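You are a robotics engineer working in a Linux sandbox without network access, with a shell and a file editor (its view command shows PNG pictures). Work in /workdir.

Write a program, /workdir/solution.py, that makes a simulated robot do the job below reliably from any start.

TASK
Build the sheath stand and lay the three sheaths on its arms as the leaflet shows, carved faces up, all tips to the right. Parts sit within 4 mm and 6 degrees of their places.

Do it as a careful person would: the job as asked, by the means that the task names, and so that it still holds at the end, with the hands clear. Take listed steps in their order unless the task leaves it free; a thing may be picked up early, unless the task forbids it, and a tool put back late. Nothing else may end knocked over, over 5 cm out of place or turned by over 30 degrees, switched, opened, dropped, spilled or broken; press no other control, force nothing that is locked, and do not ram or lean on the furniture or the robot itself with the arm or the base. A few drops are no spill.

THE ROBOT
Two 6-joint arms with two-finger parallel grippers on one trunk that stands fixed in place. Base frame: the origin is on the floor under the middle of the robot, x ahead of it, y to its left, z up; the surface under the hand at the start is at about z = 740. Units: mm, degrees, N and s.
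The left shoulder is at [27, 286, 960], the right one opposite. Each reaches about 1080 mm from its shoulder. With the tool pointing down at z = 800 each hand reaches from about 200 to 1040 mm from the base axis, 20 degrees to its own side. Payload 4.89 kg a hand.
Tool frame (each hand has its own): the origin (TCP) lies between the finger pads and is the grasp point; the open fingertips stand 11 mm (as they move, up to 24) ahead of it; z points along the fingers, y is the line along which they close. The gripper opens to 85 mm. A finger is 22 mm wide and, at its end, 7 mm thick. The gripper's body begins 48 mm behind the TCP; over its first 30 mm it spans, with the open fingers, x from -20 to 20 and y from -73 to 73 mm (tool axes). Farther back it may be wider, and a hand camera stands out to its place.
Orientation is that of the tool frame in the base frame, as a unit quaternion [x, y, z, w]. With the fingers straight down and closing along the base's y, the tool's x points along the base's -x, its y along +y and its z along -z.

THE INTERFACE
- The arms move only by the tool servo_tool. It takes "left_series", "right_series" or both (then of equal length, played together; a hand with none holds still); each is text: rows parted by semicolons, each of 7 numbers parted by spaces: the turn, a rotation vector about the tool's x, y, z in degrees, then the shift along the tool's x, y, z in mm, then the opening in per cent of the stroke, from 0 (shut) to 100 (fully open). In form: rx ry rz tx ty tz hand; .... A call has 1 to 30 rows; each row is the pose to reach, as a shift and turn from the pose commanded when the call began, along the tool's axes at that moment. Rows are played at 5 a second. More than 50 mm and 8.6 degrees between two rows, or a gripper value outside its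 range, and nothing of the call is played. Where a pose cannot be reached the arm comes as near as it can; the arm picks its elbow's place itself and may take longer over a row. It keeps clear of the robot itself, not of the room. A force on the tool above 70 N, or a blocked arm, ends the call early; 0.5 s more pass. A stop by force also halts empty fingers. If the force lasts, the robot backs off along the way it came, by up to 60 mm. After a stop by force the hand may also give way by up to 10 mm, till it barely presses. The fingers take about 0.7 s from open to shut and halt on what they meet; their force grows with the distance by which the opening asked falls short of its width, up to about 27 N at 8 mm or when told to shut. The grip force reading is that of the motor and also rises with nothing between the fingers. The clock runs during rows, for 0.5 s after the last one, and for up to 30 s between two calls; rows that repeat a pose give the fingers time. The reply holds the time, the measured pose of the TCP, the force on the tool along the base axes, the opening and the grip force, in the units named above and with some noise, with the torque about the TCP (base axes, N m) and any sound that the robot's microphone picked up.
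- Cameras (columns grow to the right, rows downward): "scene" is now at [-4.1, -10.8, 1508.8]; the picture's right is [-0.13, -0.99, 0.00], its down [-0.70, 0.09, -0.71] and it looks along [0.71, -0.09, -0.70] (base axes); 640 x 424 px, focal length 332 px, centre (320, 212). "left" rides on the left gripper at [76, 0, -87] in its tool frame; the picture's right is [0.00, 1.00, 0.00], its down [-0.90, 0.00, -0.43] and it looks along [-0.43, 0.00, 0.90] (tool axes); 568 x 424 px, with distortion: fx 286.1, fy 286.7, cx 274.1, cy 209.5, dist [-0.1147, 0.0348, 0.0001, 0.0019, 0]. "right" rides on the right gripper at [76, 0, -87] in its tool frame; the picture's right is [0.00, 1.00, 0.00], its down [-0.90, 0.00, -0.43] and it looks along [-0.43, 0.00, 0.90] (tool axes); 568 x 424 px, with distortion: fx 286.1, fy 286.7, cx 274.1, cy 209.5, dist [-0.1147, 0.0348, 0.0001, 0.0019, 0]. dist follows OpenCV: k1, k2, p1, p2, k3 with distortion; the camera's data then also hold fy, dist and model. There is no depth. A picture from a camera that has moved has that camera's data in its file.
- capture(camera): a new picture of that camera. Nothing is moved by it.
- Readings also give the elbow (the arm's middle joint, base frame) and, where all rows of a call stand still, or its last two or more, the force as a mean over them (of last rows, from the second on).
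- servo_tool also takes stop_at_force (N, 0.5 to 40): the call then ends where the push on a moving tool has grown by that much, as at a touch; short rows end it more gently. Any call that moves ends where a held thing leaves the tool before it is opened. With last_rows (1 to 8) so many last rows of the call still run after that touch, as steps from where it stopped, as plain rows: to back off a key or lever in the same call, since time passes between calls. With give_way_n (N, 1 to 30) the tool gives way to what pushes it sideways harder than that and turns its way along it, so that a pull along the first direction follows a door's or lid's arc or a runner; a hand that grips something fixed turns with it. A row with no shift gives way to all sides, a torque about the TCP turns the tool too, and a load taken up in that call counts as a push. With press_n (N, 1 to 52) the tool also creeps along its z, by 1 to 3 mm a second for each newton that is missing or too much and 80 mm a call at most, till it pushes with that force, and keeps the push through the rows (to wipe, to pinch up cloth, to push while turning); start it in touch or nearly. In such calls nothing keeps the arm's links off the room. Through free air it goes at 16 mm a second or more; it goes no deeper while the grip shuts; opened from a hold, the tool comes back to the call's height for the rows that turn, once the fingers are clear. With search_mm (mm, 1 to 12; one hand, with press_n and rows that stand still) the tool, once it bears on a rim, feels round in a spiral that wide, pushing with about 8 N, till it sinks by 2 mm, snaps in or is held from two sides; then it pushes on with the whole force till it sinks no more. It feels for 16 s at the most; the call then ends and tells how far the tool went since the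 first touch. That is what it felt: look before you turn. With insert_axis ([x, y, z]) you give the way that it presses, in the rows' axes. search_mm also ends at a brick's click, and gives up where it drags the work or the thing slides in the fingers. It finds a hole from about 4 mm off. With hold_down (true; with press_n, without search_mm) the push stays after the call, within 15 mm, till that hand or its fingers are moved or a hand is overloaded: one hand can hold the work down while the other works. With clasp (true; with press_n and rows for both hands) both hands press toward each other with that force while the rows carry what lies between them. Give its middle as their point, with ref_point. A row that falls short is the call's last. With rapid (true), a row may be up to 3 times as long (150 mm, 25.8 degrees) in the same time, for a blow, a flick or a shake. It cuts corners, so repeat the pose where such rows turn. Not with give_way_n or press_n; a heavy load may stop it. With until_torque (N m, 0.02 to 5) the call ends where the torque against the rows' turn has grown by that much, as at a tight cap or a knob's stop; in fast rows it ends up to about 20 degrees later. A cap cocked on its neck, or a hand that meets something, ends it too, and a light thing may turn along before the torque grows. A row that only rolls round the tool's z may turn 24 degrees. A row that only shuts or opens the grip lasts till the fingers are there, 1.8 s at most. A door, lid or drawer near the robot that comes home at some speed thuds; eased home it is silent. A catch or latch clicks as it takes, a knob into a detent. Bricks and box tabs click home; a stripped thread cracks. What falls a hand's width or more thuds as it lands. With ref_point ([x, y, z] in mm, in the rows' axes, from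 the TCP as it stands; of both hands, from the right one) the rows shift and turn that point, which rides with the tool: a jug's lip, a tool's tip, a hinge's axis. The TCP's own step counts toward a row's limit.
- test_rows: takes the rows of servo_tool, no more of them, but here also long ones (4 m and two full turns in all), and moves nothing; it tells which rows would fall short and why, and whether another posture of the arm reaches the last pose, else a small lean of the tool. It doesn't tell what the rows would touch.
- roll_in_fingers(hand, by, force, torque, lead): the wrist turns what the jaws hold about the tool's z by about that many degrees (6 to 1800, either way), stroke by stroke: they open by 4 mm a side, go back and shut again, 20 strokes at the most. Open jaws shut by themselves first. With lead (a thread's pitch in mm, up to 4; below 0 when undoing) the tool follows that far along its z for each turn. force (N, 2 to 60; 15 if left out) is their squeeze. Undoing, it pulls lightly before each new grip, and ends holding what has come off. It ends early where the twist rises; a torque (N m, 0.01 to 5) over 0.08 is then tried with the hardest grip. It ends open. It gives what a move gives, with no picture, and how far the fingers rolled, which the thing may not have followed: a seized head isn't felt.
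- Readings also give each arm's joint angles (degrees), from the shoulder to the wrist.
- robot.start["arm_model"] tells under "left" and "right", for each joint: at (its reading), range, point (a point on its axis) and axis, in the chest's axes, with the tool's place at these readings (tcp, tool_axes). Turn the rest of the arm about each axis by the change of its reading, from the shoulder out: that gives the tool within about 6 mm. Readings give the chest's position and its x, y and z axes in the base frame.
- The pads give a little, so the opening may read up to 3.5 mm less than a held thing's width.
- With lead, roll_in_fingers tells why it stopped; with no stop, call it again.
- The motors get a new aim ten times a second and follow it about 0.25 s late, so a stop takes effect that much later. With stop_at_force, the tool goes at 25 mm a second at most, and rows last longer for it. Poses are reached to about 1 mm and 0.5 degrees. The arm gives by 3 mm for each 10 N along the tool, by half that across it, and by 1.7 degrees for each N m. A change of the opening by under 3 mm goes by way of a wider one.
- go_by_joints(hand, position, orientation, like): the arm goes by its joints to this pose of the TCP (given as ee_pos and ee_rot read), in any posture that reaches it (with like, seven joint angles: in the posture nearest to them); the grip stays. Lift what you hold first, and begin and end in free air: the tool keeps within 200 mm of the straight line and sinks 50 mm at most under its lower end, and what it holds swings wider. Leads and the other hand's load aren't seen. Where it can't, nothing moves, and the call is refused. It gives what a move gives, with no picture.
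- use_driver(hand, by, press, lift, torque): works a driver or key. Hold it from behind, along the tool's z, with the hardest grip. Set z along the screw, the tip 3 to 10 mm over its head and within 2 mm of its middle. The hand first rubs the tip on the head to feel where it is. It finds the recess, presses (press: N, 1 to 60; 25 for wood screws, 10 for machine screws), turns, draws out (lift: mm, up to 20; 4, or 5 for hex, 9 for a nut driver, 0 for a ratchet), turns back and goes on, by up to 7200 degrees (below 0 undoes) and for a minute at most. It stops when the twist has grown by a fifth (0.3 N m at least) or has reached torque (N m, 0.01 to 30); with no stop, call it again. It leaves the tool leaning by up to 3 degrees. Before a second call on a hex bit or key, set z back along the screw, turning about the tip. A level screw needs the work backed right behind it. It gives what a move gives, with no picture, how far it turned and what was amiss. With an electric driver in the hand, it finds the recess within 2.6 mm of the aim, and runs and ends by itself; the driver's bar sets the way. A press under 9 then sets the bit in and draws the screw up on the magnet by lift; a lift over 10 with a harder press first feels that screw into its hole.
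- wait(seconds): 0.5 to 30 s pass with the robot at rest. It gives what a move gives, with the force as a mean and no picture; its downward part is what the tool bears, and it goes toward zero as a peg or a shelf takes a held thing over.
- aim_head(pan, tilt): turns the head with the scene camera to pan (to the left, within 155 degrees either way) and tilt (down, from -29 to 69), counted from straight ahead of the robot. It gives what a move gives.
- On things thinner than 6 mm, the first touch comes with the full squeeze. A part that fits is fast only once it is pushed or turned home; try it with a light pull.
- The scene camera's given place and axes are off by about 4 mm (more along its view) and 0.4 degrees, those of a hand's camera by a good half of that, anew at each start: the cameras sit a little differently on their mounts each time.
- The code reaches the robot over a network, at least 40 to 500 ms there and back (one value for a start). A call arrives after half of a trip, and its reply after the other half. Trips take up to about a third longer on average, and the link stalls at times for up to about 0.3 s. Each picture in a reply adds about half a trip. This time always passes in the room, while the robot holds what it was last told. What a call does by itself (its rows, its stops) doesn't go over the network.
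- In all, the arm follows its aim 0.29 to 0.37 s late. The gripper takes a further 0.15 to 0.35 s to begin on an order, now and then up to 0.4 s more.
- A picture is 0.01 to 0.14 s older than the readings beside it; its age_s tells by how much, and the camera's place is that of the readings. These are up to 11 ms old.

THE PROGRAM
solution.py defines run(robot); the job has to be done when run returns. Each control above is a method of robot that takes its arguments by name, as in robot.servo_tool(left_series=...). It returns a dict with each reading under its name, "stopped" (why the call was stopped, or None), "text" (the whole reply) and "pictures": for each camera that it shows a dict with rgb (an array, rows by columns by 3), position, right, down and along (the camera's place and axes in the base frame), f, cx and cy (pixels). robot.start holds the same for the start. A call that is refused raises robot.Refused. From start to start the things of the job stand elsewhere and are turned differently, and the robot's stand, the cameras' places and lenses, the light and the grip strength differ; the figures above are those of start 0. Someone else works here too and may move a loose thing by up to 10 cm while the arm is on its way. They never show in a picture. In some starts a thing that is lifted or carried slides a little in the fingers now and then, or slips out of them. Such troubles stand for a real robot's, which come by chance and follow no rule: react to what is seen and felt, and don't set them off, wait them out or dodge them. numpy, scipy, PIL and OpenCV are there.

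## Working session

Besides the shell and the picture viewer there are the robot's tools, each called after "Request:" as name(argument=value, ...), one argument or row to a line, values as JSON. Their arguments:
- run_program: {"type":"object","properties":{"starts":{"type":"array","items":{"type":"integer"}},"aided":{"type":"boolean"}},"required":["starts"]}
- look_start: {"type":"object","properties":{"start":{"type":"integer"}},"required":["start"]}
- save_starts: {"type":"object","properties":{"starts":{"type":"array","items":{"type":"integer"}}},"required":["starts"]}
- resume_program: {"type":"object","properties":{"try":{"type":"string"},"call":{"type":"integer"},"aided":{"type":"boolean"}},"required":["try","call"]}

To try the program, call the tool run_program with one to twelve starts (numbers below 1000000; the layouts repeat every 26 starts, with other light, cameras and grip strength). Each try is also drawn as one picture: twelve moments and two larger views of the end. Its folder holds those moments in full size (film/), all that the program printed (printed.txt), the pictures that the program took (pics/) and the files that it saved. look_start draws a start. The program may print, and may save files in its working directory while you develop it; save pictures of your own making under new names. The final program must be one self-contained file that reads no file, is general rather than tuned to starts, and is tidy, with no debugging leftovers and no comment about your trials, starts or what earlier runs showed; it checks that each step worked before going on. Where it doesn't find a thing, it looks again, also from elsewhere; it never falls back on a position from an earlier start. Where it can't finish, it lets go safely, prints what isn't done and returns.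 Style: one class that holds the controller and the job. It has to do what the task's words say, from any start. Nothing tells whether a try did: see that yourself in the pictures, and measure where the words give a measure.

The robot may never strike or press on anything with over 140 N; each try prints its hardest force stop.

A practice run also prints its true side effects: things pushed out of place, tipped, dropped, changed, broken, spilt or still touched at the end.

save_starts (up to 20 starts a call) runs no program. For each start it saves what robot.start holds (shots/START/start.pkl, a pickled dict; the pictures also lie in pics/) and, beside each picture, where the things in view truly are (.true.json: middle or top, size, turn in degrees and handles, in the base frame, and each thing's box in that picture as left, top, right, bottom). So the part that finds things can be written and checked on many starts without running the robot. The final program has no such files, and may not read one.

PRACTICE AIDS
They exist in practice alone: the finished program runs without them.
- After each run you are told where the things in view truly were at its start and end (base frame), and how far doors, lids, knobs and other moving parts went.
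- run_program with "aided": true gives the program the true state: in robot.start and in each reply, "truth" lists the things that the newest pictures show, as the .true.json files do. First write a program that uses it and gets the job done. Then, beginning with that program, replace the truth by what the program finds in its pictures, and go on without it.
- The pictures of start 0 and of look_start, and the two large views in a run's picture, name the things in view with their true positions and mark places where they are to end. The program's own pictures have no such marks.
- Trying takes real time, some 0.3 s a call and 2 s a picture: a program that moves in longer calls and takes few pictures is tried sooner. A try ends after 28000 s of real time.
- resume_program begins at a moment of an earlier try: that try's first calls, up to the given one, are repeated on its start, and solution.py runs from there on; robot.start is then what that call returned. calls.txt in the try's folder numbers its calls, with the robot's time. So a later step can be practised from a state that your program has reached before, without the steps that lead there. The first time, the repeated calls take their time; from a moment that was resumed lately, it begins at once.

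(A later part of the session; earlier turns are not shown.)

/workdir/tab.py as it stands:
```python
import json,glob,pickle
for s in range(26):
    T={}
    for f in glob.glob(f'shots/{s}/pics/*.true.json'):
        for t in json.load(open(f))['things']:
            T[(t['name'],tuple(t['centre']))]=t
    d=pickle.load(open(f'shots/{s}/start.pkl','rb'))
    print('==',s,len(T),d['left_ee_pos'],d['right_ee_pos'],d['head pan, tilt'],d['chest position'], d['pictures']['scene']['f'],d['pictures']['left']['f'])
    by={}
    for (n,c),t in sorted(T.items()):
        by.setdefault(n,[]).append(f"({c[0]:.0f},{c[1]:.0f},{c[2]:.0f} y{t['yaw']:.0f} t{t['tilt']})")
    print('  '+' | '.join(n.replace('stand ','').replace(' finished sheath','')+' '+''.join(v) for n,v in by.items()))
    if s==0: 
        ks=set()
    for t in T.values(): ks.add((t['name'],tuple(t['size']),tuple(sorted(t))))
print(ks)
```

```bash
cd /workdir && cat src/40_class.py
```

```text
# ---------------------------------------------------------------- the job

POSTS = [pose((x, POST_Y, 107)) for x in (-POST_X, POST_X)]

# The leaflet's steps: the kind of part and its place in the base's frame.
STEPS = ([("upright", post) for post in POSTS]
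         + [("rail", pose((0, POST_Y + 14, 195.6)))]
         + [("arm", post @ pose((0, -49.3, z + 5.6))) for z in HOLES_Z for post in POSTS]
         + [("finial", post @ pose((0, DOWEL_Y, 116.1))) for post in POSTS]
         + [(name + " sheath", pose((0, -26, 122.6 + z))) for name, z in zip(("dark", "red", "pale"), HOLES_Z)])

# For each kind of joint: the way out of it and how deep it is.
JOINTS = {"upright": (EZ, 20.0), "rail": (EZ, 26.0), "arm": (-EY, 20.5), "finial": (EZ, 11.5)}
SHEATH_WAY = np.array([(0, 0, 17), (0, -25, 17), (0, -50, 17), (0, -75, 17)])
LIFT = np.array([(0, 0, 20), (0, 0, 45)])
SURVEY = [((640, 330, 1200), 0, -2), ((720, 260, 1150), 0, 14), ((800, 450, 1080), -75, 12)]
SURE = .42                          # the score from which a fit is believed


class StandBuilder:
    """Builds the sheath stand and lays the sheaths on it. A step that goes wrong raises RuntimeError."""

    def __init__(self, robot):
        self.robot = robot
        self.parts = [Record(name=name, model=KIT[name], T=None, hand=None, held=None, seat=None)
                      for name in ["base"] + [name for name, _ in STEPS]]
        self.base = self.parts[0]
        self.mounts = {hand: np.eye(4) for hand in HANDS}
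        self.table_hue = dict.fromkeys(HANDS)
        self.room = np.zeros((0, 3, 5))
        self.zone = None
        self.read(robot.start)
        self.opening = dict.fromkeys(HANDS, STROKE)

    # ------------------------------------------------------------ moving

    def read(self, reply):
        self.reply = reply
        self.tool = {hand: pose(reply[hand + "_ee_pos"], Rotation.from_quat(reply[hand + "_ee_rot"]).as_matrix())
                     for hand in HANDS}
        self.width = {hand: reply[hand + "_grip_width"] for hand in HANDS}
        for part in self.parts:
            if part.hand:
                part.T = self.tool[part.hand] @ part.held

    def load_of(self, hand):
        return next((part for part in self.parts if part.hand == hand), None)

    def arm(self, hand):
        return limb(hand, self.tool[hand], self.width[hand])

    def things(self, *left_out):
        """Boxes round the room's things and all parts whose place is known."""
        return np.concatenate([self.room] + [placed(part.T, part.model.boxes) for part in self.parts
                                             if part.T is not None and all(part is not p for p in left_out)])

    def servo(self, hand, poses, **options):
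        """One call: the tool goes through the poses. Returns why it was stopped, or None."""
        rows = [[*turn_of(step), *step[:3, 3], self.opening[hand] / STROKE * 100]
                for step in inverse(self.tool[hand]) @ np.array(poses)]
        series = ";".join(" ".join(f"{value:.3f}" for value in row) for row in rows)
        self.read(self.robot.servo_tool(**{hand + "_series": series}, **options))
        part = self.load_of(hand)
        if part and self.width[hand] < part.width - 6:
            self.lose(part)
            raise RuntimeError(f"the {part.name} slipped out of the {hand} hand")
        return self.reply["stopped"]

    def follow(self, hand, poses):
        """Takes the tool through free air, in as many calls as it needs."""
        poses = list(poses)
        while poses:
            poses = straight(self.tool[hand], poses[0], 48, 8.3) + poses[1:]
            stopped = self.servo(hand, poses[:30])
            far, turn = apart(self.tool[hand], poses[:30][-1])
            if stopped or far > 15 or turn > 5:
                raise RuntimeError(f"the {hand} arm did not get there: {stopped or 'it fell short'}")
            poses = poses[30:]

    def glide(self, hand, goal, mm=25.0):
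        self.follow(hand, straight(self.tool[hand], goal, mm, 5) + [goal])

    def settle(self, hand, goal, point=(0, 0, 0), tolerance=.6):
        """Glides to the goal and corrects till a point of the tool's frame is within the tolerance."""
        for _ in range(5):
            self.glide(hand, goal, 12)
            if np.linalg.norm(carry(self.tool[hand] - goal, np.array(point))) < tolerance:
                break

    def set_opening(self, hand, width):
        self.opening[hand] = min(width, STROKE)
        self.servo(hand, [self.tool[hand]])

    def route_to(self, hand, goal):
        part = self.load_of(hand)
        load = placed(part.held, part.model.boxes) if part else ()
        fixed = np.concatenate([self.things(part), self.arm(OTHER[hand])])
        return route(hand, self.tool[hand], goal, max(self.width[hand], self.opening[hand]), load, fixed)

    def travel(self, hand, goal, beyond=()):
        """Goes to the goal round all that is known; the other arm makes room for it and for the poses beyond."""
        other, poses = OTHER[hand], np.array([goal, *beyond])
        crowded = room_at(hand, poses, np.full(len(poses), self.width[hand]), self.arm(other), 40).min() < 20
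        way = None if crowded and not self.load_of(other) else self.route_to(hand, goal)
        if way is None and not self.load_of(other):
            self.park(other)
            way = self.route_to(hand, goal)
        if way is None:
            raise RuntimeError(f"no free way for the {hand} arm")
        self.follow(hand, way + [goal])

    def park(self, hand):
        if apart(self.tool[hand], PARKED[hand])[0] > 20:
            way = self.route_to(hand, PARKED[hand])
            if way is None:
                raise RuntimeError(f"no free way to park the {hand} arm")
            self.follow(hand, way)

    # ------------------------------------------------------------ looking

    def view(self, hand):
        picture = self.robot.capture(camera=hand)["pictures"][hand]
        view = make_view(picture, hand, self.mounts[hand], self.table_hue[hand], dict(self.tool),
                         np.concatenate([self.arm(h) for h in HANDS]))
        if self.table_hue[hand] is None:
            self.table_hue[hand] = view.table
        self.lens = view
        return view

    def guess(self, part):
        """What is known of a part's pose, as the start of a fit."""
        if part.hand:
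            firm = firmness_about(part.held[1, :3], .15, 6, 6, .25)
        elif part.seat is not None:
            firm = firmness((2, 2, .15), (.3, .3, 1.5)) if part.name == "upright" else firmness(2, 3)
        else:
            firm = resting(part.T)
        return Record(model=part.model, T=part.held if part.hand else part.T, firm=firm, hand=part.hand,
                      screens=self.things(part))

    def lying_parts(self):
        return [part for part in self.parts if part.hand is None and part.seat is None]

    def missing(self):
        return [part for part in self.parts if part.T is None]

    def lose(self, part):
        part.T = part.hand = part.held = part.seat = None

    def search(self, views, rests=None):
        """Looks in the views for the parts whose place is not known, the large ones first."""
        for name in sorted({part.name for part in self.missing()}, key=lambda name: -KIT[name].half.prod()):
            parts, model = [part for part in self.missing() if part.name == name], KIT[name]
            found = find_lying(model, views, self.things(), len(parts), model.rests[:rests or None],
                               ((520, 1200), (-760, 720)))
            for part, guess in zip(parts, found):
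                if guess.score > (SURE if rests is None else SURE / 2):
                    part.T = guess.T

    def observe(self, views):
        """Follows the lying parts in the views; one that is not where it was is looked for."""
        parts = [part for part in self.lying_parts() if part.T is not None]
        guesses = [self.guess(part) for part in parts]
        fit(guesses, views, SEEK)
        for part, guess in zip(parts, guesses):
            if guess.sight > .5 and guess.score > SURE:
                self.put(part, guess.T)
            elif guess.sight > .6 and guess.score < SURE * .8:
                self.lose(part)
        self.search(views)

    def put(self, part, T):
        """Notes where a part is; what is mounted goes with the base."""
        if part is self.base:
            for other in self.parts:
                if other.seat is not None:
                    other.T = T @ other.seat
        part.T = T

    def overview(self):
        """Pictures of the whole table from both hands."""
        views = []
        for place, turn, pitch in SURVEY:
            for hand in HANDS:
                self.opening[hand] = STROKE
                self.travel(hand, MIRROR[hand] @ camera_at(place, turn, pitch) @ MIRROR[hand])
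            views += [self.view(hand) for hand in HANDS]
        return views

    def calibrate(self, views):
        """Fits all lying parts and the mounts of the hand cameras together."""
        parts = [part for part in self.parts if part.T is not None]
        guesses = [self.guess(part) for part in parts]
        corrections = fit(guesses, views, (8, 8, 6, 6, 4, 4, 3, 3, 2, 2), firmness(3, .4))
        for part, guess in zip(parts, guesses):
            part.T = guess.T if guess.score > SURE else None
        for hand in HANDS:
            self.mounts[hand] = self.mounts[hand] @ corrections[hand]
        for view in views:
            view.T = view.T @ corrections[view.hand]

    def survey(self):
        """The first look: finds the leaflet and all parts, and learns how the cameras sit."""
        views = self.overview()
        for hand in HANDS:
            self.travel(hand, MIRROR[hand] @ camera_at((760, 120, 1050), 60, -5) @ MIRROR[hand])
            views.append(self.view(hand))
        leaflet = find_leaflet(views)
        if leaflet is None:
            raise RuntimeError("the leaflet was not found")
        self.room = np.array([box((-8, 8), (-218, 218), (0, 305), leaflet @ pose(turn=EY * 27))])
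        self.search(views, 2)
        self.calibrate(views)
        for part in self.parts:
            if part.name != "upright":
                self.lose(part)
        self.search(views, 1)
        self.search(views)
        points = corners_of(self.things()[1:]).reshape(-1, 3)
        self.zone = points.min(0)[:2], points.max(0)[:2]
        wall = min(self.base.T[1, 3] - 775, -660)
        self.room = np.concatenate([self.room, [box((-500, 1500), (wall - 99, wall), (0, 2000)),
                                                box((500, 1500), (wall + 1500, 1500), (0, 1050))]])

    def vantages(self, hand, target, parts, busy):
        """Tool poses from which the camera tells best how the parts lie round a target, the best first."""
        sights = [-heading(turn) * np.cos(rise) - EZ * np.sin(rise)
                  for turn in range(0, 360, 15) for rise in np.radians((22, 36, 50, 65))]
        places = np.array([facing(sight, -EZ, target - sight * far) for sight in sights for far in (170, 220, 280)])
        tools = places[:, None] @ np.array([pose(turn=EZ * roll) for roll in range(0, 360, 30)]) @ inverse(CAMERA)
        q = joints(hand, tools)
        costs = np.where(leeway(q) > 6, effort(q, joints(hand, self.tool[hand])) / 30, np.inf)
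        reached = np.isfinite(costs)
        costs[reached] += np.where(room_at(hand, tools[reached], np.full(reached.sum(), self.opening[hand]),
                                           np.concatenate([self.things(), busy]), 25) > 19, 0, np.inf)
        tools, costs = tools[np.arange(len(tools)), costs.argmin(1)], costs.min(1)
        order = np.argsort(costs)[:min(np.isfinite(costs).sum(), 120)]
        for part in parts:
            guess, point = self.guess(part), carry(inverse(part.T), target)
            screens = np.concatenate([guess.screens, self.arm(OTHER[hand])])
            known = guess.firm + weights_from(self.lens, self.tool[OTHER[hand]] @ CAMERA, part.model, part.T, screens) / 4
            for k in order:
                own = np.concatenate([screens, placed(tools[k], hand_boxes(self.opening[hand]))])
                costs[k] += doubt(known + weights_from(self.lens, tools[k] @ CAMERA, part.model, part.T, own), point)
        return tools[order[np.argsort(costs[order])]]

    def take_vantage(self, hand, target, parts, busy):
        """Takes the hand to where it sees the parts round a target well. Returns whether it found such a place."""
        for tool in self.vantages(hand, target, parts, busy)[:5]:
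            way = self.route_to(hand, tool)
            if way is not None:
                self.follow(hand, way + [tool])
                return True
        return False

    # ------------------------------------------------------------ taking things up

    def placings(self, hand, grips, goals, way, fixed, enough=40):
        """Cost of setting a part down with each grip, and the goal that is best for it."""
        tools = (goals[:, None] @ grips.tools).reshape(-1, 4, 4)
        costs = strain(hand, tools, np.tile(grips.widths, len(goals)), way, fixed,
                       np.tile(grips.costs, len(goals)) + effort(joints(hand, tools), joints(hand, PARKED[hand])) / 6,
                       enough).reshape(len(goals), -1)
        return costs.min(0), costs.argmin(0)

    def meeting(self, part, giver, grip, width, takes, fixed, start):
        """The best way to hand a part over: cost, the part's pose, and the taker's grip and width; or None."""
        taker = OTHER[giver]
        giving = np.concatenate([placed(backed(grip, back), hand_boxes(width + extra))
                                 for back, extra in ((0, 0), (0, PLAY), (30, PLAY), (STANDOFF, PLAY))])
        gap = np.min([gaps(hands_at(backed(takes.tools, back), takes.widths + PLAY), giving, 40)
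                      for back in (0, STANDOFF)], axis=0)
        costs = np.where(gap > 12, takes.costs + 40 / np.maximum(gap, 1), np.inf)
        best = np.argsort(costs)[:min(np.isfinite(costs).sum(), 8)]
        middle = (self.base.T if self.base.T is not None else np.eye(4))[1, 3]
        poses = np.array([shifted(TURNS, (self.zone[0][0] + x, middle + y, z))
                          for x in (70, 130) for y in (-130, 0, 130) for z in (880, 950, 1030)]).reshape(-1, 4, 4)
        q = joints(giver, poses @ grip)
        reached = np.minimum(leeway(q), leeway(joints(giver, backed(poses @ grip, STANDOFF)))) > 8
        poses, first = poses[reached], effort(q[reached], start) / 4 + (poses[reached, 2, 3] - TABLE) / 150
        options = []
        for k in best:
            tools = poses @ takes.tools[k]
            q = joints(taker, tools)
            total = first + costs[k] + effort(q, takes.ends[k]) / 4
            total[np.minimum(leeway(q), leeway(joints(taker, backed(tools, STANDOFF)))) < 8] = np.inf
            options += [(total[n], n, k) for n in np.argsort(total)[:25] if np.isfinite(total[n])]
        for cost, n, k in sorted(options):
            arms = [np.concatenate([limb(hand, backed(poses[n] @ tool, back), wide + PLAY) for back in (0, STANDOFF)])
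                    for hand, tool, wide in ((giver, grip, width), (taker, takes.tools[k], takes.widths[k]))]
            both = np.concatenate([*arms, placed(poses[n], part.model.boxes)])
            bulk = np.concatenate([arms[0][len(hand_boxes(0)) - 6:len(arms[0]) // 2], arms[0][-11:]])
            if lowest(both) > TABLE + 45 and gaps(both[None], fixed)[0] > 25 and gaps(bulk[None], arms[1], 40)[0] > 30:
                return Record(cost=cost, T=poses[n], grip=takes.tools[k], width=takes.widths[k])
        return None

    def takings(self, hand, part, goals, way, fixed):
        """The grips with which a hand could set the part down, with its joint angles as it does so."""
        grips = grips_of(part.name)
        costs, best = self.placings(hand, grips, goals, way, fixed, 200)
        takes = subset(Record(tools=grips.tools, widths=grips.widths, costs=costs), np.isfinite(costs))
        takes.ends = joints(hand, goals[best[np.isfinite(costs)]] @ takes.tools)
        return takes

    def choose_grip(self, part, goals, way):
        """Hand, grip and width for taking a part up so that it can go to a goal, directly or through the other hand."""
        fixed, options, picks = self.things(part), [], {}
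        for hand in HANDS:
            grips = grips_from_above(part.name, part.T)
            tools = part.T @ grips.tools
            grips.costs = strain(hand, tools, grips.widths, LIFT, fixed,
                                 grips.costs + effort(joints(hand, tools), joints(hand, self.tool[hand])) / 6, 400)
            picks[hand] = grips = subset(grips, np.isfinite(grips.costs))
            if len(grips.costs):
                costs = self.placings(hand, grips, goals, way, fixed)[0]
                options += [(costs.min(), hand, costs.argmin())] if np.isfinite(costs.min()) else []
        if not options or min(options)[0] > 12:
            for hand in HANDS:
                grips = picks[hand]
                takes = self.takings(OTHER[hand], part, goals, way, fixed) if len(grips.costs) else None
                found = 0
                for k in np.argsort(grips.costs)[:60] if takes and len(takes.costs) else ():
                    plan = self.meeting(part, hand, grips.tools[k], grips.widths[k], takes, fixed,
                                        joints(hand, part.T @ grips.tools[k]))
                    if plan:
                        options.append((grips.costs[k] + plan.cost, hand, k))
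                        found += 1
                    if found > 5:
                        break
        if not options:
            return None
        cost, hand, k = min(options)
        return Record(cost=cost, hand=hand, grip=picks[hand].tools[k], width=picks[hand].widths[k])

    def close_on(self, hand, part, grip, width):
        """Moves the open fingers in along themselves and shuts them on the part. Returns its pose in the hand."""
        tool = part.T @ grip
        self.settle(hand, backed(tool, 28), tolerance=1.2)
        if self.servo(hand, straight(self.tool[hand], tool, 5) + [tool], stop_at_force=8):
            self.glide(hand, backed(tool, STANDOFF))
            raise RuntimeError(f"the fingers met something on their way to the {part.name}")
        off = inverse(self.tool[hand]) @ tool
        self.set_opening(hand, 0)
        if not -4.5 < self.width[hand] - width < 2.5:
            self.set_opening(hand, max(width, self.width[hand]) + PLAY)
            self.glide(hand, backed(tool, STANDOFF))
            raise RuntimeError(f"the fingers did not close on the {part.name}")
        return pose(off[:3, 3] * (1, 0, 1), turn_of(off) * (0, 1, 0)) @ inverse(grip)

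    def pick(self, part, goals, way):
        """Takes a part up from the table, after a look from right above it."""
        for _ in range(4):
            plan = self.choose_grip(part, goals, way)
            if plan is None:
                raise RuntimeError(f"no way to take the {part.name}")
            before, tool = part.T, part.T @ plan.grip
            self.opening[plan.hand] = plan.width + PLAY
            self.travel(plan.hand, backed(tool, STANDOFF), [tool])
            self.observe([self.view(plan.hand)])
            if self.missing():
                raise RuntimeError(f"the {self.missing()[0].name} is not where it was")
            room = room_at(plan.hand, (part.T @ plan.grip)[None], [plan.width + PLAY], self.things(part))[0]
            if max(apart(before, part.T)) < 12 and room > 0:
                part.held = self.close_on(plan.hand, part, plan.grip, plan.width)
                part.hand, part.width = plan.hand, self.width[plan.hand]
                self.glide(plan.hand, shifted(self.tool[plan.hand], LIFT[-1]), 15)
                return
        raise RuntimeError(f"the {part.name} keeps moving")

    def check_hold(self, part, views):
        """Finds how a held part really lies in the fingers."""
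        first = self.guess(part)
        guesses = [first]
        fit(guesses, views, SEEK)
        if first.score < .6:
            starts = [pose((x, 0, z), EY * turn) @ part.held
                      for x in (-6, 0, 6) for z in (-6, 0, 6) for turn in (-8, 0, 8)]
            others = [Record(**{**vars(first), "T": T}) for T in starts]
            fit(others, views, SEEK)
            guesses += others
        best = max(guesses, key=lambda guess: guess.score)
        part.held, part.T = best.T, self.tool[part.hand] @ best.T
        return best.score

    def hand_over(self, part, goals, way):
        """Passes a part to the other hand, in a grip with which that can set it down."""
        giver, taker, fixed = part.hand, OTHER[part.hand], self.things(part)
        takes = self.takings(taker, part, goals, way, fixed)
        plan = self.meeting(part, giver, inverse(part.held), part.width, takes, fixed,
                            joints(giver, self.tool[giver])) if len(takes.costs) else None
        if plan is None:
            raise RuntimeError(f"no way to hand the {part.name} over")
        self.travel(giver, plan.T @ inverse(part.held))
        self.opening[taker] = plan.width + PLAY
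        self.travel(taker, backed(part.T @ plan.grip, STANDOFF))
        self.check_hold(part, [self.view(hand) for hand in HANDS])
        held = self.close_on(taker, part, plan.grip, plan.width)
        width, part.hand, part.held, part.width = part.width, taker, held, self.width[taker]
        self.set_opening(giver, width + PLAY + 2)
        self.glide(giver, backed(self.tool[giver], STANDOFF))

    def goal_for(self, part, goals, way):
        """Index of the goal that suits the present grip best, or None."""
        grip = Record(tools=inverse(part.held)[None], widths=np.array([part.width]), costs=np.zeros(1))
        costs, best = self.placings(part.hand, grip, goals, way, self.things(part))
        return best[0] if np.isfinite(costs[0]) else None

    def fetch(self, part, goals, way):
        """Gets a part into a hand that can bring it to one of the goals, and returns that goal's index."""
        if not part.hand:
            self.pick(part, goals, way)
        for _ in range(2):
            index = self.goal_for(part, goals, way)
            if index is not None:
                return index
            self.hand_over(part, goals, way)
        raise RuntimeError(f"no grip on the {part.name} suits")

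    def let_go(self, part):
        """Opens the fingers and draws the hand back."""
        hand, part.hand = part.hand, None
        self.set_opening(hand, part.width + PLAY + 1)
        self.glide(hand, backed(self.tool[hand], STANDOFF), 15)

    # ------------------------------------------------------------ building

    def hosts_of(self, name, seat):
        """The parts that take or bear a part at this seat."""
        if name == "upright":
            return [self.base]
        uprights = sorted((part for part in self.parts if part.name == "upright"), key=lambda part: part.seat[0, 3])
        return [part for part in uprights if part.seat[0, 3] * seat[0, 3] >= 0]

    def place_of(self, seat, hosts):
        """Where a seat now is, going by the parts that bear it."""
        if hosts[0] is self.base:
            return self.base.T @ seat
        frames = [host.T @ inverse(host.seat) for host in hosts]
        if len(hosts) == 1:
            return frames[0] @ seat
        left, right = (carry(frame, seat[:3, 3] + EX * host.seat[0, 3]) for frame, host in zip(frames, hosts))
        return facing(EZ, np.cross(EZ, right - left), (left + right) / 2) @ pose(turn=seat[:3, :3])

    def align(self, part, hosts):
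        """Measures a held part and the parts that are to take it, with both cameras."""
        views = [self.view(hand) for hand in HANDS]
        score = self.check_hold(part, views)
        base = self.guess(self.base)
        fit([base], views, SEEK)
        if base.sight > .5 and base.score > SURE:
            self.put(self.base, base.T)
        guesses = [self.guess(one) for one in (part, *hosts)]
        fit(guesses, views, (6, 5, 4, 3, 2, 2), firmness(.4, .06))
        part.held, part.T = guesses[0].T, self.tool[part.hand] @ guesses[0].T
        for host, guess in zip(hosts, guesses[1:]):
            self.put(host, guess.T)
        return [score, base.score, base.sight] + [guess.score for guess in guesses]
```

```bash
cd /workdir && cat dev/dbg.py dev/e4.py dev/mock.py dev/logs.py dev/load.py; python3 tab.py
```

```text
import pickle,time
def say(*a): print(*a,flush=True)
np.set_printoptions(precision=2,suppress=True,linewidth=200)
class Dbg(StandBuilder):
    def __init__(s,robot):
        s.log=[];super().__init__(robot)
    def view(s,hand):
        r=s.robot.capture(camera=hand);picture=r['pictures'][hand]
        view = make_view(picture, hand, s.mounts[hand], s.table_hue[hand], dict(s.tool), np.concatenate([s.arm(h) for h in HANDS]))
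        if s.table_hue[hand] is None: s.table_hue[hand]=view.table
        s.log.append(dict(picture=picture,hand=hand,mount=s.mounts[hand],hue=s.table_hue[hand],tools=dict(s.tool),width=dict(s.width),truth=r.get('truth'),t=s.reply['t'],
           parts=[{k:v for k,v in vars(p).items() if k!='model'} for p in s.parts],room=s.room,zone=s.zone))
        s.lens=view
        s.truth=r.get('truth') or []
        pickle.dump(s.log.pop(),open('log.pkl','ab'))
        return view
    def rep(s,hand,tag,part=None,seat=None):
        r=s.reply
        e='' if part is None else ('err',(inverse(seat)@part.T)[:3,3],turn_of(inverse(seat)@part.T))
        say(tag,r['t'],'F',r[hand+'_contact_force'],'M',r[hand+'_wrist_torque'],'w',r[hand+'_grip_width'],*e,[l[:170] for l in r['text'].split('\n') if not l.startswith(('left_','right_','chest','head pan','t: ')) and 'joints allow' not in l])
    def tell(s,part):
        for t in s.truth:
            if part.name.split()[0] in t['name'].split() and np.linalg.norm(part.T[:3,3]-t['centre'])<30: say('   truth',t['name'],t['centre'],t['yaw'],t['tilt'],'mine',part.T[:3,3],turn_of(part.T))

def restore(robot,run,i):
    import glob
    L=[]
    with open(sorted(glob.glob(f'/workdir/runs/{run}*/log.pkl'))[-1],'rb') as h:
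        while True:
            try: x=pickle.load(h)
            except EOFError: break
            L+=x if isinstance(x,list) else [x]
    if 'left_ee_pos' not in robot.start: robot.start=robot.wait(seconds=.5)
    b=Dbg(robot);e=L[i];b.room=e['room']
    for p,d in zip(b.parts,e['parts']): vars(p).update(d)
    for x in L[:i+1]: b.mounts[x['hand']]=x['mount'];b.table_hue[x['hand']]=x['hue']
    for h in HANDS: b.opening[h]=0 if b.load_of(h) else min(b.width[h],85)
    b.zone=e.get('zone') or (np.array([610,-420.]),np.array([1100,560.]))
    b.read(robot.start)
    return b
def prepare(s,name,seat):
    axis,depth=JOINTS[name];hosts=s.hosts_of(name,seat)
    out=s.base.T[:3,:3]@axis;way=np.array([out*depth,out*(depth+20)])
    parts=[p for p in s.lying_parts() if p.name==name]
    goals=s.place_of(seat,hosts)@KIT[name].twins
    plans=[s.choose_grip(p,goals,way) for p in parts]
    part=parts[np.argmin([p.cost if p else 1e9 for p in plans])]
    k=s.fetch(part,goals,way);seat=seat@part.model.twins[k];hand=part.hand
    tool=lambda d: shifted(s.place_of(seat,hosts),out*d)@inverse(part.held)
    s.travel(hand,tool(depth+20),[tool(0)])
    tip=part.model.corners[(part.model.corners@axis)<(part.model.corners@axis).min()+1].mean(0)
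    s.take_vantage(OTHER[hand],carry(shifted(s.place_of(seat,hosts),out*(depth+8)),tip),[part,*hosts],np.concatenate([limb(hand,tool(d),part.width+PLAY) for d in(0,depth+20)]))
    return part,seat,hosts,tip
def mean(s,h):
    r=s.robot.wait(seconds=.6);s.read(r);return np.array(r.get(h+'_mean force',r[h+'_contact_force']))
def probe(s,part,seat,hosts,tip,off,force,into):
    axis,depth=JOINTS[part.name];hand=part.hand;out=s.base.T[:3,:3]@axis;R=s.base.T[:3,:3]
    tool=lambda d: shifted(s.place_of(seat,hosts),out*d+R@off)@inverse(part.held)
    s.glide(hand,tool(depth+7),10)
    h0=part.held;S0=s.place_of(seat,hosts)
    sc=s.align(part,hosts);S=s.place_of(seat,hosts)
    err=lambda:R.T@(carry(part.T,tip)-carry(S,tip))
    say(' align',np.array(sc),'hold',carry(part.held,tip)-carry(h0,tip),turn_of(part.held@inverse(h0)),'seat',R.T@(S-S0)[:3,3],turn_of(inverse(S0)@S))
    s.settle(hand,tool(depth+2.5),carry(part.held,tip),.65);f0=mean(s,hand);e0=err()
    T=s.tool[hand];G=shifted(T,-out*(into+2.5))
    st=s.servo(hand,straight(T,G,1.5)+[G],stop_at_force=force);f=mean(s,hand)
    say('PROBE',part.name,np.array(off),'from',e0,turn_of(inverse(S)@part.T),'to',err(),'STOP' if st else 'free','dF',R.T@(f-f0),s.reply['t'])
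    return err()@axis
def trial(s,name,seat,offs,force,into):
    part,seat,hosts,tip=prepare(s,name,seat);axis,depth=JOINTS[name];hand=part.hand;out=s.base.T[:3,:3]@axis
    def back():
        left=(part.T-s.place_of(seat,hosts))[:3,3]@out
        s.glide(hand,shifted(s.tool[hand],out*(depth+5-left)),4)
    for off in offs:
        probe(s,part,seat,hosts,tip,off,force,into);back()
    u=np.roll(np.abs(axis),1);v=np.roll(np.abs(axis),2)
    for a,b in ((0,0),(0,0),(.8,0),(-.8,0),(0,.8),(0,-.8)):
        if probe(s,part,seat,hosts,tip,u*a+v*b,force,depth+.5)<2: break
        back()
    else: raise RuntimeError('not in')
    s.let_go(part);part.seat=seat;s.view(OTHER[hand]);s.tell(part);s.tell(s.base)
def run(robot):
    b=Dbg(robot);b.survey();say('survey',b.reply['t'],[p.name for p in b.missing()])
    trial(b,*STEPS[0],[(1,0,0),(-1,0,0),(1.6,0,0),(-1.6,0,0),(0,1,0),(0,-1,0),(0,1.6,0),(0,-1.6,0)],7,7)
    trial(b,*STEPS[1],[],5,7)
    trial(b,*STEPS[2],[(1.2,0,0),(-1.2,0,0),(0,1,0),(0,-1,0)],4,19)
    trial(b,*STEPS[3],[(0,0,0),(1,0,0),(-1,0,0),(0,0,1),(0,0,-1),(0,0,1.7),(0,0,-1.7),(1.7,0,0)],2,6)
    trial(b,*STEPS[7],[(0,0,0),(1,0,0),(0,0,1),(0,0,-1),(2.5,0,0)],2,6)
    trial(b,*STEPS[9],[(1,0,0),(0,1,0),(-1.8,0,0),(0,-1.8,0)],4,7)
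"""Kinematic stand-in for the robot, with perception replaced by the true state."""
def layout(n,rng):
    T={}
    for f in glob.glob(f'/workdir/shots/{n%26}/pics/*.true.json'):
        for t in json.load(open(f))['things']: T[(t['name'],tuple(t['centre']))]=t
    out=[]
    for t in T.values():
        name=t['name'].replace('stand ','').replace('finished ','').replace('brass ','')
        if name not in KIT: continue
        if name=='upright': P=lying(KIT[name],EX*rng.choice([-1,1]),t['centre'],90-t['yaw'])
        else: P=pose(t['centre'],EZ*t['yaw']);P[2,3]=TABLE-KIT[name].corners[:,2].min()
        out.append([name,P])
    base=[P for nm,P in out if nm=='base'][0]
    B=np.concatenate([placed(P,KIT[nm].boxes) for nm,P in out]);C=corners_of(B).reshape(-1,3)
    near=C[np.abs(C[:,1]-base[1,3])<225]
    return out,pose((max(near[:,0].max()+18,1040),base[1,3],TABLE))
class MockRobot:
    class Refused(Exception): pass
    def __init__(s,n):
        d=pickle.load(open(f'/workdir/shots/{n%26}/start.pkl','rb'))
        s.T={h:pose(d[h+'_ee_pos'],Rotation.from_quat(d[h+'_ee_rot']).as_matrix()) for h in HANDS};s.w=dict.fromkeys(HANDS,85.);s.t=0;s.calls=0;s.pics=0
        s.start=s.reply();s.ctl=None;s.trace=[]
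    def reply(s):
        r=dict(t=round(s.t,1),stopped=None,text='')
        for h in HANDS: r.update({h+'_ee_pos':s.T[h][:3,3].copy(),h+'_ee_rot':Rotation.from_matrix(s.T[h][:3,:3]).as_quat(),h+'_grip_width':s.w[h],h+'_contact_force':[0,0,0],h+'_wrist_torque':[0,0,0]})
        return r
    def wait(s,seconds): s.t+=seconds;return s.reply()
    def servo_tool(s,**kw):
        s.calls+=1
        for h in HANDS:
            if h+'_series' not in kw: continue
            rows=np.array([r.split() for r in kw[h+'_series'].split(';')],float);assert len(rows)<=30
            P=[s.T[h]]+[s.T[h]@pose(r[3:6],r[:3]) for r in rows]
            for a,b in zip(P,P[1:]):
                far,turn=apart(a,b);assert far<=50 and turn<=8.6,(far,turn)
                assert leeway(joints(h,b))>-1,joints(h,b)
            s.T[h]=P[-1];w=rows[-1,6]*.85
            if w==0 and s.w[h]>0 and s.ctl.load_of(h) is None: s.w[h]=s.closing
            elif w>0: s.w[h]=w
        s.t+=len(rows)*.2+.8
        return s.reply()
def mocked(cls):
    class M(cls):
        def __init__(s,robot,n):
            super().__init__(robot);robot.ctl=s;s.n=n
        def view(s,hand): s.robot.pics+=1;return None
        def observe(s,views): pass
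        def check_hold(s,part,views): return 1
        def close_on(s,hand,part,grip,width):
            s.robot.closing=width-1;return super().close_on(hand,part,grip,width)
        def survey(s):
            s.overview()
            L,leaflet=layout(s.n,np.random.default_rng(s.n))
            for name,P in L: [p for p in s.parts if p.name==name and p.T is None][0].T=P
            s.room = np.array([box((-8, 8), (-218, 218), (0, 305), leaflet @ pose(turn=EY * 27))])
            points = corners_of(s.things()[1:]).reshape(-1, 3)
            s.zone = points.min(0)[:2], points.max(0)[:2]
            wall = min(s.base.T[1, 3] - 775, -660)
            s.room = np.concatenate([s.room, [box((-500, 1500), (wall - 99, wall), (0, 2000)),box((500, 1500), (wall + 1500, 1500), (0, 1050))]])
    return M
exec(open('/workdir/dev/load.py').read())
def load(run):
    f=sorted(glob.glob(f'/workdir/runs/{run}*/log.pkl'))[-1];L=[]
    with open(f,'rb') as h:
        while True:
            try: x=pickle.load(h)
            except EOFError: break
            L+=x if isinstance(x,list) else [x]
    return L
def V(e,mount=None):
    return make_view(e['picture'],e['hand'],e['mount'] if mount is None else mount,e['hue'],e['tools'],np.concatenate([limb(h,e['tools'][h],e['width'][h]) for h in HANDS]))
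class Fake:
    def __init__(s,e):
        s.start={}
        for h in HANDS: s.start.update({h+'_ee_pos':e['tools'][h][:3,3],h+'_ee_rot':Rotation.from_matrix(e['tools'][h][:3,:3]).as_quat(),h+'_grip_width':e['width'][h],h+'_contact_force':[0,0,0]})
def state(e):
    b=StandBuilder(Fake(e));b.room=e['room']
    for p,d in zip(b.parts,e['parts']): vars(p).update(d)
    return b
def draw(v,items,scale=2,gain=1.2,crop=None):
    im=cv2.resize(np.clip(v.rgb[:,:,::-1]*gain,0,255).astype('u1'),None,fx=scale,fy=scale,interpolation=cv2.INTER_CUBIC)
    for model,T,screens in items:
        i=edges_seen(model,T,v.T[:3,3],np.concatenate([screens,v.body]))[0]
        if not len(i): continue
        for p in (project(v,carry(inverse(v.T)@T,model.points[i]))+.5)*scale-.5:
            if np.abs(p).max()<9999: cv2.circle(im,(int(round(p[0])),int(round(p[1]))),0 if scale<2 else 1,(0,255,0),-1)
    return im
def show(b,v,**k): return draw(v,[(p.model,p.T,b.things(p)) for p in b.parts if p.T is not None],**k)
def sheet(ims,n,name='a'):
    ims=list(ims)
    while len(ims)%n: ims.append(ims[0]*0)
    cv2.imwrite(f'/workdir/v/{name}.png',np.vstack([np.hstack(ims[i:i+n]) for i in range(0,len(ims),n)]))
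import os;os.environ['OPENBLAS_NUM_THREADS']='1'
import glob,pickle,json,sys,time
for f in sorted(glob.glob('/workdir/src/*.py')): exec(compile(open(f).read(),f,'exec'))
np.set_printoptions(precision=2,suppress=True,linewidth=200)
== 0 15 [535.4, 166.3, 1080.4] [672.7, -332.4, 1067.4] [-7.5, 44.5] [-0.1, -0.0, 960.0] 332.1 286.1
  brass finial (809,48,755 y-145 t0)(935,63,755 y-99 t0) | dark (869,-586,750 y-124 t0) | pale (780,-400,750 y-180 t0) | red (791,-324,750 y173 t0) | arm (608,-156,751 y-1 t0)(641,38,751 y104 t0)(669,-41,751 y-102 t0)(697,-104,751 y-92 t0)(701,-175,751 y-115 t0)(825,-208,751 y94 t0) | base (908,-77,754 y-174 t0) | rail (878,278,753 y-179 t0) | upright (742,125,750 y98 t90)(759,205,750 y79 t90)
== 1 15 [655.8, 185.8, 1018.4] [551.4, -305.2, 1044.3] [-3.2, 41.4] [0.0, 0.0, 960.0] 290.6 286.1
  brass finial (961,274,755 y60 t0)(1093,303,755 y-48 t0) | dark (949,-505,750 y-170 t0) | pale (861,-406,750 y176 t0) | red (845,-325,750 y-174 t0) | arm (707,-64,751 y6 t0)(749,-257,751 y-99 t0)(789,-130,751 y-151 t0)(789,17,751 y145 t0)(794,-205,751 y-77 t0)(795,-56,751 y-96 t0) | base (988,-81,754 y-71 t0) | rail (859,356,753 y-59 t0) | upright (824,121,750 y103 t90)(845,205,750 y82 t90)
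== 2 15 [533.4, 172.9, 1061.0] [662.2, -282.5, 1019.5] [5.9, 43.4] [0.1, -0.0, 960.0] 324.3 286.1
  brass finial (940,220,755 y13 t0)(1004,246,755 y167 t0) | dark (951,-389,750 y-3 t0) | pale (855,-316,750 y180 t0) | red (761,-226,750 y-176 t0) | arm (646,144,751 y-73 t0)(712,9,751 y-69 t0)(720,-156,751 y63 t0)(745,-85,751 y-79 t0)(759,74,751 y-105 t0)(760,131,751 y-100 t0) | base (896,-27,754 y-93 t0) | rail (720,494,753 y-37 t0) | upright (739,219,750 y97 t90)(755,344,750 y100 t90)
== 3 15 [520.9, 207.3, 989.9] [624.3, -244.2, 1021.2] [-0.7, 42.2] [0.0, 0.0, 960.0] 245.5 286.1
  brass finial (819,50,755 y14 t0)(949,280,755 y29 t0) | dark (816,-432,750 y-78 t0) | pale (795,-242,750 y180 t0) | red (862,-166,750 y178 t0) | arm (646,112,751 y173 t0)(676,9,751 y-157 t0)(756,102,751 y-87 t0)(758,-71,751 y80 t0)(788,176,751 y30 t0)(860,-98,751 y-98 t0) | base (948,76,754 y-99 t0) | rail (801,508,753 y164 t0) | upright (764,363,750 y80 t90)(798,278,750 y97 t90)
== 4 15 [612.9, 112.4, 1003.1] [663.7, -425.6, 986.1] [-4.3, 43.3] [0.1, -0.1, 960.0] 289.4 286.1
  brass finial (1012,-93,755 y66 t0)(1032,182,755 y-61 t0) | dark (943,-572,750 y-150 t0) | pale (930,-410,750 y178 t0) | red (813,-335,750 y179 t0) | arm (702,-90,751 y101 t0)(706,-30,751 y-109 t0)(712,35,751 y120 t0)(741,-177,751 y-66 t0)(764,-245,751 y-120 t0)(795,-91,751 y5 t0) | base (905,-100,754 y-90 t0) | rail (757,320,753 y-178 t0) | upright (793,119,750 y92 t90)(810,209,750 y81 t90)
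== 5 15 [558.3, 394.1, 1027.1] [599.7, -235.8, 1064.5] [4.2, 44.2] [-0.1, 0.1, 959.9] 326.8 286.1
  brass finial (999,359,755 y-11 t0)(1004,466,755 y78 t0) | dark (786,-345,750 y-155 t0) | pale (733,-206,750 y-171 t0) | red (740,-111,750 y177 t0) | arm (649,38,751 y-89 t0)(657,220,751 y-87 t0)(668,128,751 y-91 t0)(689,74,751 y-86 t0)(704,-27,751 y-124 t0)(707,155,751 y-89 t0) | base (865,119,754 y-104 t0) | rail (733,504,753 y31 t0) | upright (734,391,750 y81 t90)(806,311,750 y94 t90)
== 6 15 [579.8, 256.4, 995.6] [698.9, -261.8, 1016.5] [7.1, 41.2] [0.0, -0.2, 959.7] 248.0 286.1
  brass finial (652,256,755 y63 t0)(1107,405,755 y-154 t0) | dark (863,-357,750 y-174 t0) | pale (831,-237,750 y-161 t0) | red (861,-97,750 y9 t0) | arm (693,59,751 y-83 t0)(709,92,751 y-88 t0)(714,159,751 y-90 t0)(802,18,751 y-114 t0)(830,121,751 y-123 t0)(843,226,751 y-80 t0) | base (1006,106,754 y84 t0) | rail (833,576,753 y-14 t0) | upright (829,301,750 y95 t90)(871,427,750 y81 t90)
== 7 15 [519.3, 211.5, 1081.3] [526.2, -193.5, 1034.8] [0.5, 43.7] [0.1, 0.1, 960.0] 329.4 286.1
  brass finial (874,314,755 y10 t0)(1009,402,755 y-162 t0) | dark (762,-322,750 y-24 t0) | pale (810,-202,750 y-180 t0) | red (874,-124,750 y-179 t0) | arm (661,183,751 y-92 t0)(663,-60,751 y144 t0)(664,109,751 y-131 t0)(693,31,751 y-93 t0)(740,246,751 y-93 t0)(775,177,751 y3 t0) | base (893,19,754 y171 t0) | rail (778,572,753 y-137 t0) | upright (711,330,750 y97 t90)(790,411,750 y84 t90)
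== 8 15 [656.1, 359.5, 1011.2] [679.1, -223.7, 1005.7] [1.0, 43.6] [-0.2, 0.0, 960.0] 268.8 286.1
  brass finial (979,254,755 y-101 t0)(1048,325,755 y-82 t0) | dark (865,-430,750 y-120 t0) | pale (875,-213,750 y168 t0) | red (762,-113,750 y-1 t0) | arm (651,109,751 y-83 t0)(653,21,751 y-79 t0)(665,189,751 y-86 t0)(681,-49,751 y-116 t0)(701,78,751 y-92 t0)(787,-45,751 y-103 t0) | base (897,120,754 y-2 t0) | rail (709,491,753 y-11 t0) | upright (741,389,750 y84 t90)(748,268,750 y102 t90)
== 9 15 [614.5, 277.2, 992.4] [526.3, -192.5, 1091.0] [-2.3, 43.4] [-0.0, 0.0, 960.0] 242.8 286.1
  brass finial (895,184,755 y-163 t0)(911,255,755 y163 t0) | dark (897,-415,750 y10 t0) | pale (829,-299,750 y-171 t0) | red (822,-211,750 y3 t0) | arm (660,-130,751 y-85 t0)(662,-66,751 y-80 t0)(689,137,751 y-83 t0)(693,78,751 y-112 t0)(707,24,751 y-104 t0)(732,-24,751 y-101 t0) | base (919,-8,754 y119 t0) | rail (773,410,753 y-154 t0) | upright (738,213,750 y109 t90)(745,305,750 y82 t90)
== 10 15 [575.5, 374.8, 1054.8] [602.4, -209.2, 994.6] [3.6, 36.3] [0.0, -0.2, 960.0] 322.1 286.1
  brass finial (630,537,755 y-168 t0)(842,536,755 y120 t0) | dark (812,-390,750 y-152 t0) | pale (745,-237,750 y-5 t0) | red (754,-124,750 y-170 t0) | arm (648,171,751 y-77 t0)(665,75,751 y80 t0)(670,121,751 y-94 t0)(692,-27,751 y-108 t0)(695,33,751 y-85 t0)(708,225,751 y-108 t0) | base (911,94,754 y55 t0) | rail (845,271,753 y179 t0) | upright (743,415,750 y85 t90)(762,328,750 y99 t90)
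== 11 15 [526.7, 277.1, 1052.9] [649.7, -221.5, 985.7] [-0.5, 43.4] [-0.1, -0.1, 959.8] 287.0 286.1
  brass finial (677,397,755 y-88 t0)(976,270,755 y76 t0) | dark (833,-405,750 y-162 t0) | pale (746,-275,750 y-175 t0) | red (800,-183,750 y-177 t0) | arm (640,-162,751 y-6 t0)(656,11,751 y-89 t0)(664,-22,751 y-86 t0)(666,73,751 y-88 t0)(675,-93,751 y-173 t0)(690,135,751 y-42 t0) | base (891,20,754 y-41 t0) | rail (870,492,753 y-113 t0) | upright (745,218,750 y99 t90)(763,296,750 y81 t90)
== 12 15 [628.6, 331.8, 1041.9] [594.1, -196.1, 998.1] [-2.1, 44.6] [0.1, -0.0, 960.0] 260.2 286.1
  brass finial (742,482,755 y-113 t0)(960,367,755 y27 t0) | dark (884,-458,750 y-35 t0) | pale (763,-273,750 y-180 t0) | red (895,-201,750 y179 t0) | arm (624,128,751 y-80 t0)(631,7,751 y164 t0)(727,-52,751 y-107 t0)(735,-169,751 y174 t0)(752,136,751 y-85 t0)(769,8,751 y-121 t0) | base (930,26,754 y104 t0) | rail (745,402,753 y5 t0) | upright (721,219,750 y93 t90)(745,322,750 y92 t90)
== 13 15 [608.3, 288.9, 1017.8] [602.2, -205.6, 1019.3] [4.7, 44.4] [0.1, 0.1, 959.9] 284.9 286.1
  brass finial (662,119,755 y-76 t0)(931,182,755 y61 t0) | dark (885,-395,750 y172 t0) | pale (874,-302,750 y-5 t0) | red (807,-212,750 y-176 t0) | arm (613,-82,751 y-167 t0)(656,24,751 y-102 t0)(678,73,751 y-79 t0)(704,-25,751 y101 t0)(708,-96,751 y-84 t0)(732,135,751 y119 t0) | base (896,-19,754 y-104 t0) | rail (731,480,753 y-23 t0) | upright (770,214,750 y93 t90)(836,335,750 y97 t90)
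== 14 15 [593.0, 284.4, 1065.5] [602.6, -329.8, 1087.7] [0.9, 43.9] [-0.1, -0.1, 960.1] 293.3 286.1
  brass finial (918,399,755 y94 t0)(985,318,755 y149 t0) | dark (814,-444,750 y-167 t0) | pale (871,-319,750 y7 t0) | red (781,-215,750 y-176 t0) | arm (656,44,751 y-143 t0)(666,118,751 y-88 t0)(679,-26,751 y-89 t0)(719,-79,751 y-50 t0)(749,52,751 y79 t0)(830,-154,751 y-78 t0) | base (886,7,754 y-93 t0) | rail (704,465,753 y-27 t0) | upright (753,336,750 y92 t90)(779,228,750 y96 t90)
== 15 15 [514.7, 222.2, 1032.6] [521.4, -205.7, 1034.2] [6.5, 45.5] [0.0, -0.1, 960.0] 304.8 286.1
  brass finial (940,276,755 y-24 t0)(951,223,755 y111 t0) | dark (739,-377,750 y-174 t0) | pale (780,-300,750 y-180 t0) | red (792,-239,750 y-180 t0) | arm (660,16,751 y-88 t0)(660,59,751 y-87 t0)(691,116,751 y-117 t0)(727,-14,751 y-89 t0)(740,-54,751 y-98 t0)(777,-156,751 y2 t0) | base (876,0,754 y-91 t0) | rail (758,519,753 y26 t0) | upright (714,335,750 y74 t90)(785,217,750 y106 t90)
== 16 15 [676.6, 299.6, 1034.9] [539.3, -153.2, 997.6] [-4.1, 41.0] [-0.1, 0.1, 960.1] 300.5 286.1
  brass finial (778,-70,755 y-26 t0)(982,345,755 y65 t0) | dark (818,-347,750 y-5 t0) | pale (719,-255,750 y174 t0) | red (773,-180,750 y-179 t0) | arm (636,160,751 y44 t0)(647,-113,751 y-117 t0)(663,31,751 y-93 t0)(709,-96,751 y-2 t0)(730,79,751 y-76 t0)(819,94,751 y165 t0) | base (940,48,754 y83 t0) | rail (879,548,753 y-150 t0) | upright (741,280,750 y99 t90)(769,392,750 y90 t90)
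== 17 15 [538.5, 155.5, 1069.2] [678.5, -402.2, 1074.0] [-11.2, 46.9] [-0.0, -0.1, 959.9] 277.3 286.1
  brass finial (664,372,755 y-162 t0)(837,348,755 y128 t0) | dark (801,-535,750 y-4 t0) | pale (750,-417,750 y-174 t0) | red (774,-324,750 y179 t0) | arm (646,-136,751 y-84 t0)(651,12,751 y79 t0)(661,-198,751 y-90 t0)(668,-250,751 y-90 t0)(680,-83,751 y-83 t0)(685,-39,751 y-87 t0) | base (868,-108,754 y-85 t0) | rail (839,286,753 y-5 t0) | upright (766,192,750 y89 t90)(811,93,750 y89 t90)
== 18 15 [668.0, 368.0, 1057.0] [520.6, -207.8, 1092.2] [4.3, 44.7] [-0.1, 0.0, 960.0] 266.0 286.1
  brass finial (584,60,755 y-152 t0)(766,130,755 y-79 t0) | dark (788,-399,750 y-11 t0) | pale (780,-300,750 y-180 t0) | red (776,-228,750 y-175 t0) | arm (665,105,751 y99 t0)(682,31,751 y-91 t0)(687,62,751 y-91 t0)(718,-52,751 y-104 t0)(739,-7,751 y-90 t0)(776,-133,751 y121 t0) | base (916,39,754 y-83 t0) | rail (791,493,753 y16 t0) | upright (751,232,750 y97 t90)(754,350,750 y80 t90)
== 19 15 [612.3, 122.1, 1053.7] [623.0, -333.2, 991.7] [-4.4, 44.0] [0.1, -0.1, 959.9] 272.7 286.1
  brass finial (873,210,755 y175 t0)(989,118,755 y-54 t0) | dark (890,-517,750 y9 t0) | pale (891,-414,750 y175 t0) | red (774,-312,750 y-174 t0) | arm (629,-239,751 y-114 t0)(642,-56,751 y-74 t0)(649,12,751 y-123 t0)(656,-135,751 y-97 t0)(700,-213,751 y169 t0)(756,-99,751 y3 t0) | base (883,-107,754 y-80 t0) | rail (785,367,753 y12 t0) | upright (719,229,750 y82 t90)(828,93,750 y98 t90)
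== 20 15 [552.8, 364.9, 1015.7] [563.9, -207.7, 1015.9] [5.0, 40.6] [0.0, 0.1, 960.1] 290.5 286.1
  brass finial (975,443,755 y-55 t0)(992,280,755 y172 t0) | dark (887,-271,750 y178 t0) | pale (905,-200,750 y-179 t0) | red (853,-108,750 y-176 t0) | arm (649,44,751 y17 t0)(694,168,751 y-111 t0)(718,240,751 y-120 t0)(732,-29,751 y-87 t0)(797,47,751 y-61 t0)(818,136,751 y-18 t0) | base (951,98,754 y-76 t0) | rail (771,522,753 y3 t0) | upright (764,326,750 y96 t90)(802,446,750 y88 t90)
== 21 15 [674.4, 293.6, 1053.2] [564.1, -247.9, 1005.9] [3.0, 43.6] [0.0, 0.3, 959.8] 298.7 286.1
  brass finial (869,431,755 y-84 t0)(893,369,755 y4 t0) | dark (856,-389,750 y131 t0) | pale (731,-208,750 y172 t0) | red (779,-120,750 y-178 t0) | arm (653,208,751 y-78 t0)(656,6,751 y-111 t0)(670,62,751 y-95 t0)(690,-50,751 y80 t0)(702,160,751 y-98 t0)(723,118,751 y-97 t0) | base (909,68,754 y58 t0) | rail (722,534,753 y138 t0) | upright (727,294,750 y88 t90)(727,393,750 y81 t90)
== 22 15 [618.6, 332.8, 1068.2] [570.3, -240.8, 987.1] [-3.9, 43.9] [0.1, -0.0, 960.2] 244.6 286.1
  brass finial (708,108,755 y-178 t0)(971,155,755 y169 t0) | dark (942,-390,750 y-174 t0) | pale (798,-304,750 y178 t0) | red (863,-220,750 y9 t0) | arm (636,169,751 y-131 t0)(653,-186,751 y131 t0)(656,-73,751 y80 t0)(682,54,751 y-96 t0)(685,-21,751 y-94 t0)(687,19,751 y-87 t0) | base (894,-1,754 y155 t0) | rail (932,417,753 y-128 t0) | upright (730,322,750 y86 t90)(826,201,750 y83 t90)
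== 23 15 [551.6, 267.1, 1086.8] [567.4, -246.8, 997.1] [3.9, 46.3] [0.0, 0.1, 959.9] 281.0 286.1
  brass finial (912,265,755 y128 t0)(961,-69,755 y-8 t0) | dark (787,-452,750 y4 t0) | pale (846,-356,750 y6 t0) | red (867,-227,750 y-168 t0) | arm (644,138,751 y-86 t0)(660,-30,751 y-80 t0)(662,41,751 y-77 t0)(670,-129,751 y-104 t0)(677,95,751 y-89 t0)(680,-75,751 y-98 t0) | base (833,2,754 y-81 t0) | rail (818,465,753 y-35 t0) | upright (722,209,750 y87 t90)(734,333,750 y76 t90)
== 24 15 [584.7, 361.0, 1086.9] [547.5, -120.2, 1057.5] [3.0, 46.4] [-0.0, 0.1, 960.0] 324.4 286.1
  brass finial (880,269,755 y-65 t0)(959,208,755 y58 t0) | dark (741,-390,750 y143 t0) | pale (893,-233,750 y173 t0) | red (746,-121,750 y-177 t0) | arm (654,-27,751 y-88 t0)(657,73,751 y-97 t0)(666,17,751 y-98 t0)(669,242,751 y-42 t0)(676,153,751 y-95 t0)(680,122,751 y-88 t0) | base (842,79,754 y-83 t0) | rail (890,550,753 y7 t0) | upright (717,326,750 y94 t90)(745,405,750 y82 t90)
== 25 15 [537.0, 310.6, 1027.9] [719.2, -341.6, 993.1] [3.1, 44.5] [-0.0, 0.1, 960.2] 246.8 286.1
  brass finial (1001,182,755 y54 t0)(1009,50,755 y105 t0) | dark (871,-435,750 y-77 t0) | pale (797,-212,750 y174 t0) | red (883,-108,750 y-177 t0) | arm (690,-82,751 y88 t0)(697,68,751 y-93 t0)(701,-40,751 y-102 t0)(704,121,751 y-94 t0)(713,172,751 y110 t0)(741,21,751 y-110 t0) | base (891,63,754 y-90 t0) | rail (1056,412,753 y-20 t0) | upright (816,358,750 y85 t90)(837,253,750 y95 t90)
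{('stand upright', (20.0, 54.0, 226.0), ('box', 'centre', 'foot_top_z', 'name', 'size', 'tilt', 'yaw')), ('dark finished sheath', (290.0, 44.0, 20.0), ('centre', 'foot_top_z', 'name', 'size', 'tilt', 'yaw')), ('stand arm', (10.0, 86.0, 23.0), ('box', 'centre', 'foot_top_z', 'name', 'size', 'tilt', 'yaw')), ('pale finished sheath', (240.0, 44.0, 20.0), ('centre', 'foot_top_z', 'name', 'size', 'tilt', 'yaw')), ('red finished sheath', (265.0, 44.0, 20.0), ('centre', 'foot_top_z', 'name', 'size', 'tilt', 'yaw')), ('brass finial', (22.0, 22.0, 29.0), ('centre', 'foot_top_z', 'name', 'size', 'tilt', 'yaw')), ('dark finished sheath', (290.0, 44.0, 20.0), ('box', 'centre', 'foot_top_z', 'name', 'size', 'tilt', 'yaw')), ('stand rail', (220.0, 12.0, 26.0), ('box', 'centre', 'foot_top_z', 'name', 'size', 'tilt', 'yaw')), ('pale finished sheath', (240.0, 44.0, 20.0), ('box', 'centre', 'foot_top_z', 'name', 'size', 'tilt', 'yaw')), ('brass finial', (22.0, 22.0, 29.0), ('box', 'centre', 'foot_top_z', 'name', 'size', 'tilt', 'yaw')), ('red finished sheath', (265.0, 44.0, 20.0), ('box', 'centre', 'foot_top_z', 'name', 'size', 'tilt', 'yaw')), ('stand base', (250.0, 140.0, 28.0), ('box', 'centre', 'foot_top_z', 'name', 'size', 'tilt', 'yaw')), ('stand arm', (10.0, 86.0, 23.0), ('centre', 'foot_top_z', 'name', 'size', 'tilt', 'yaw'))}
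```

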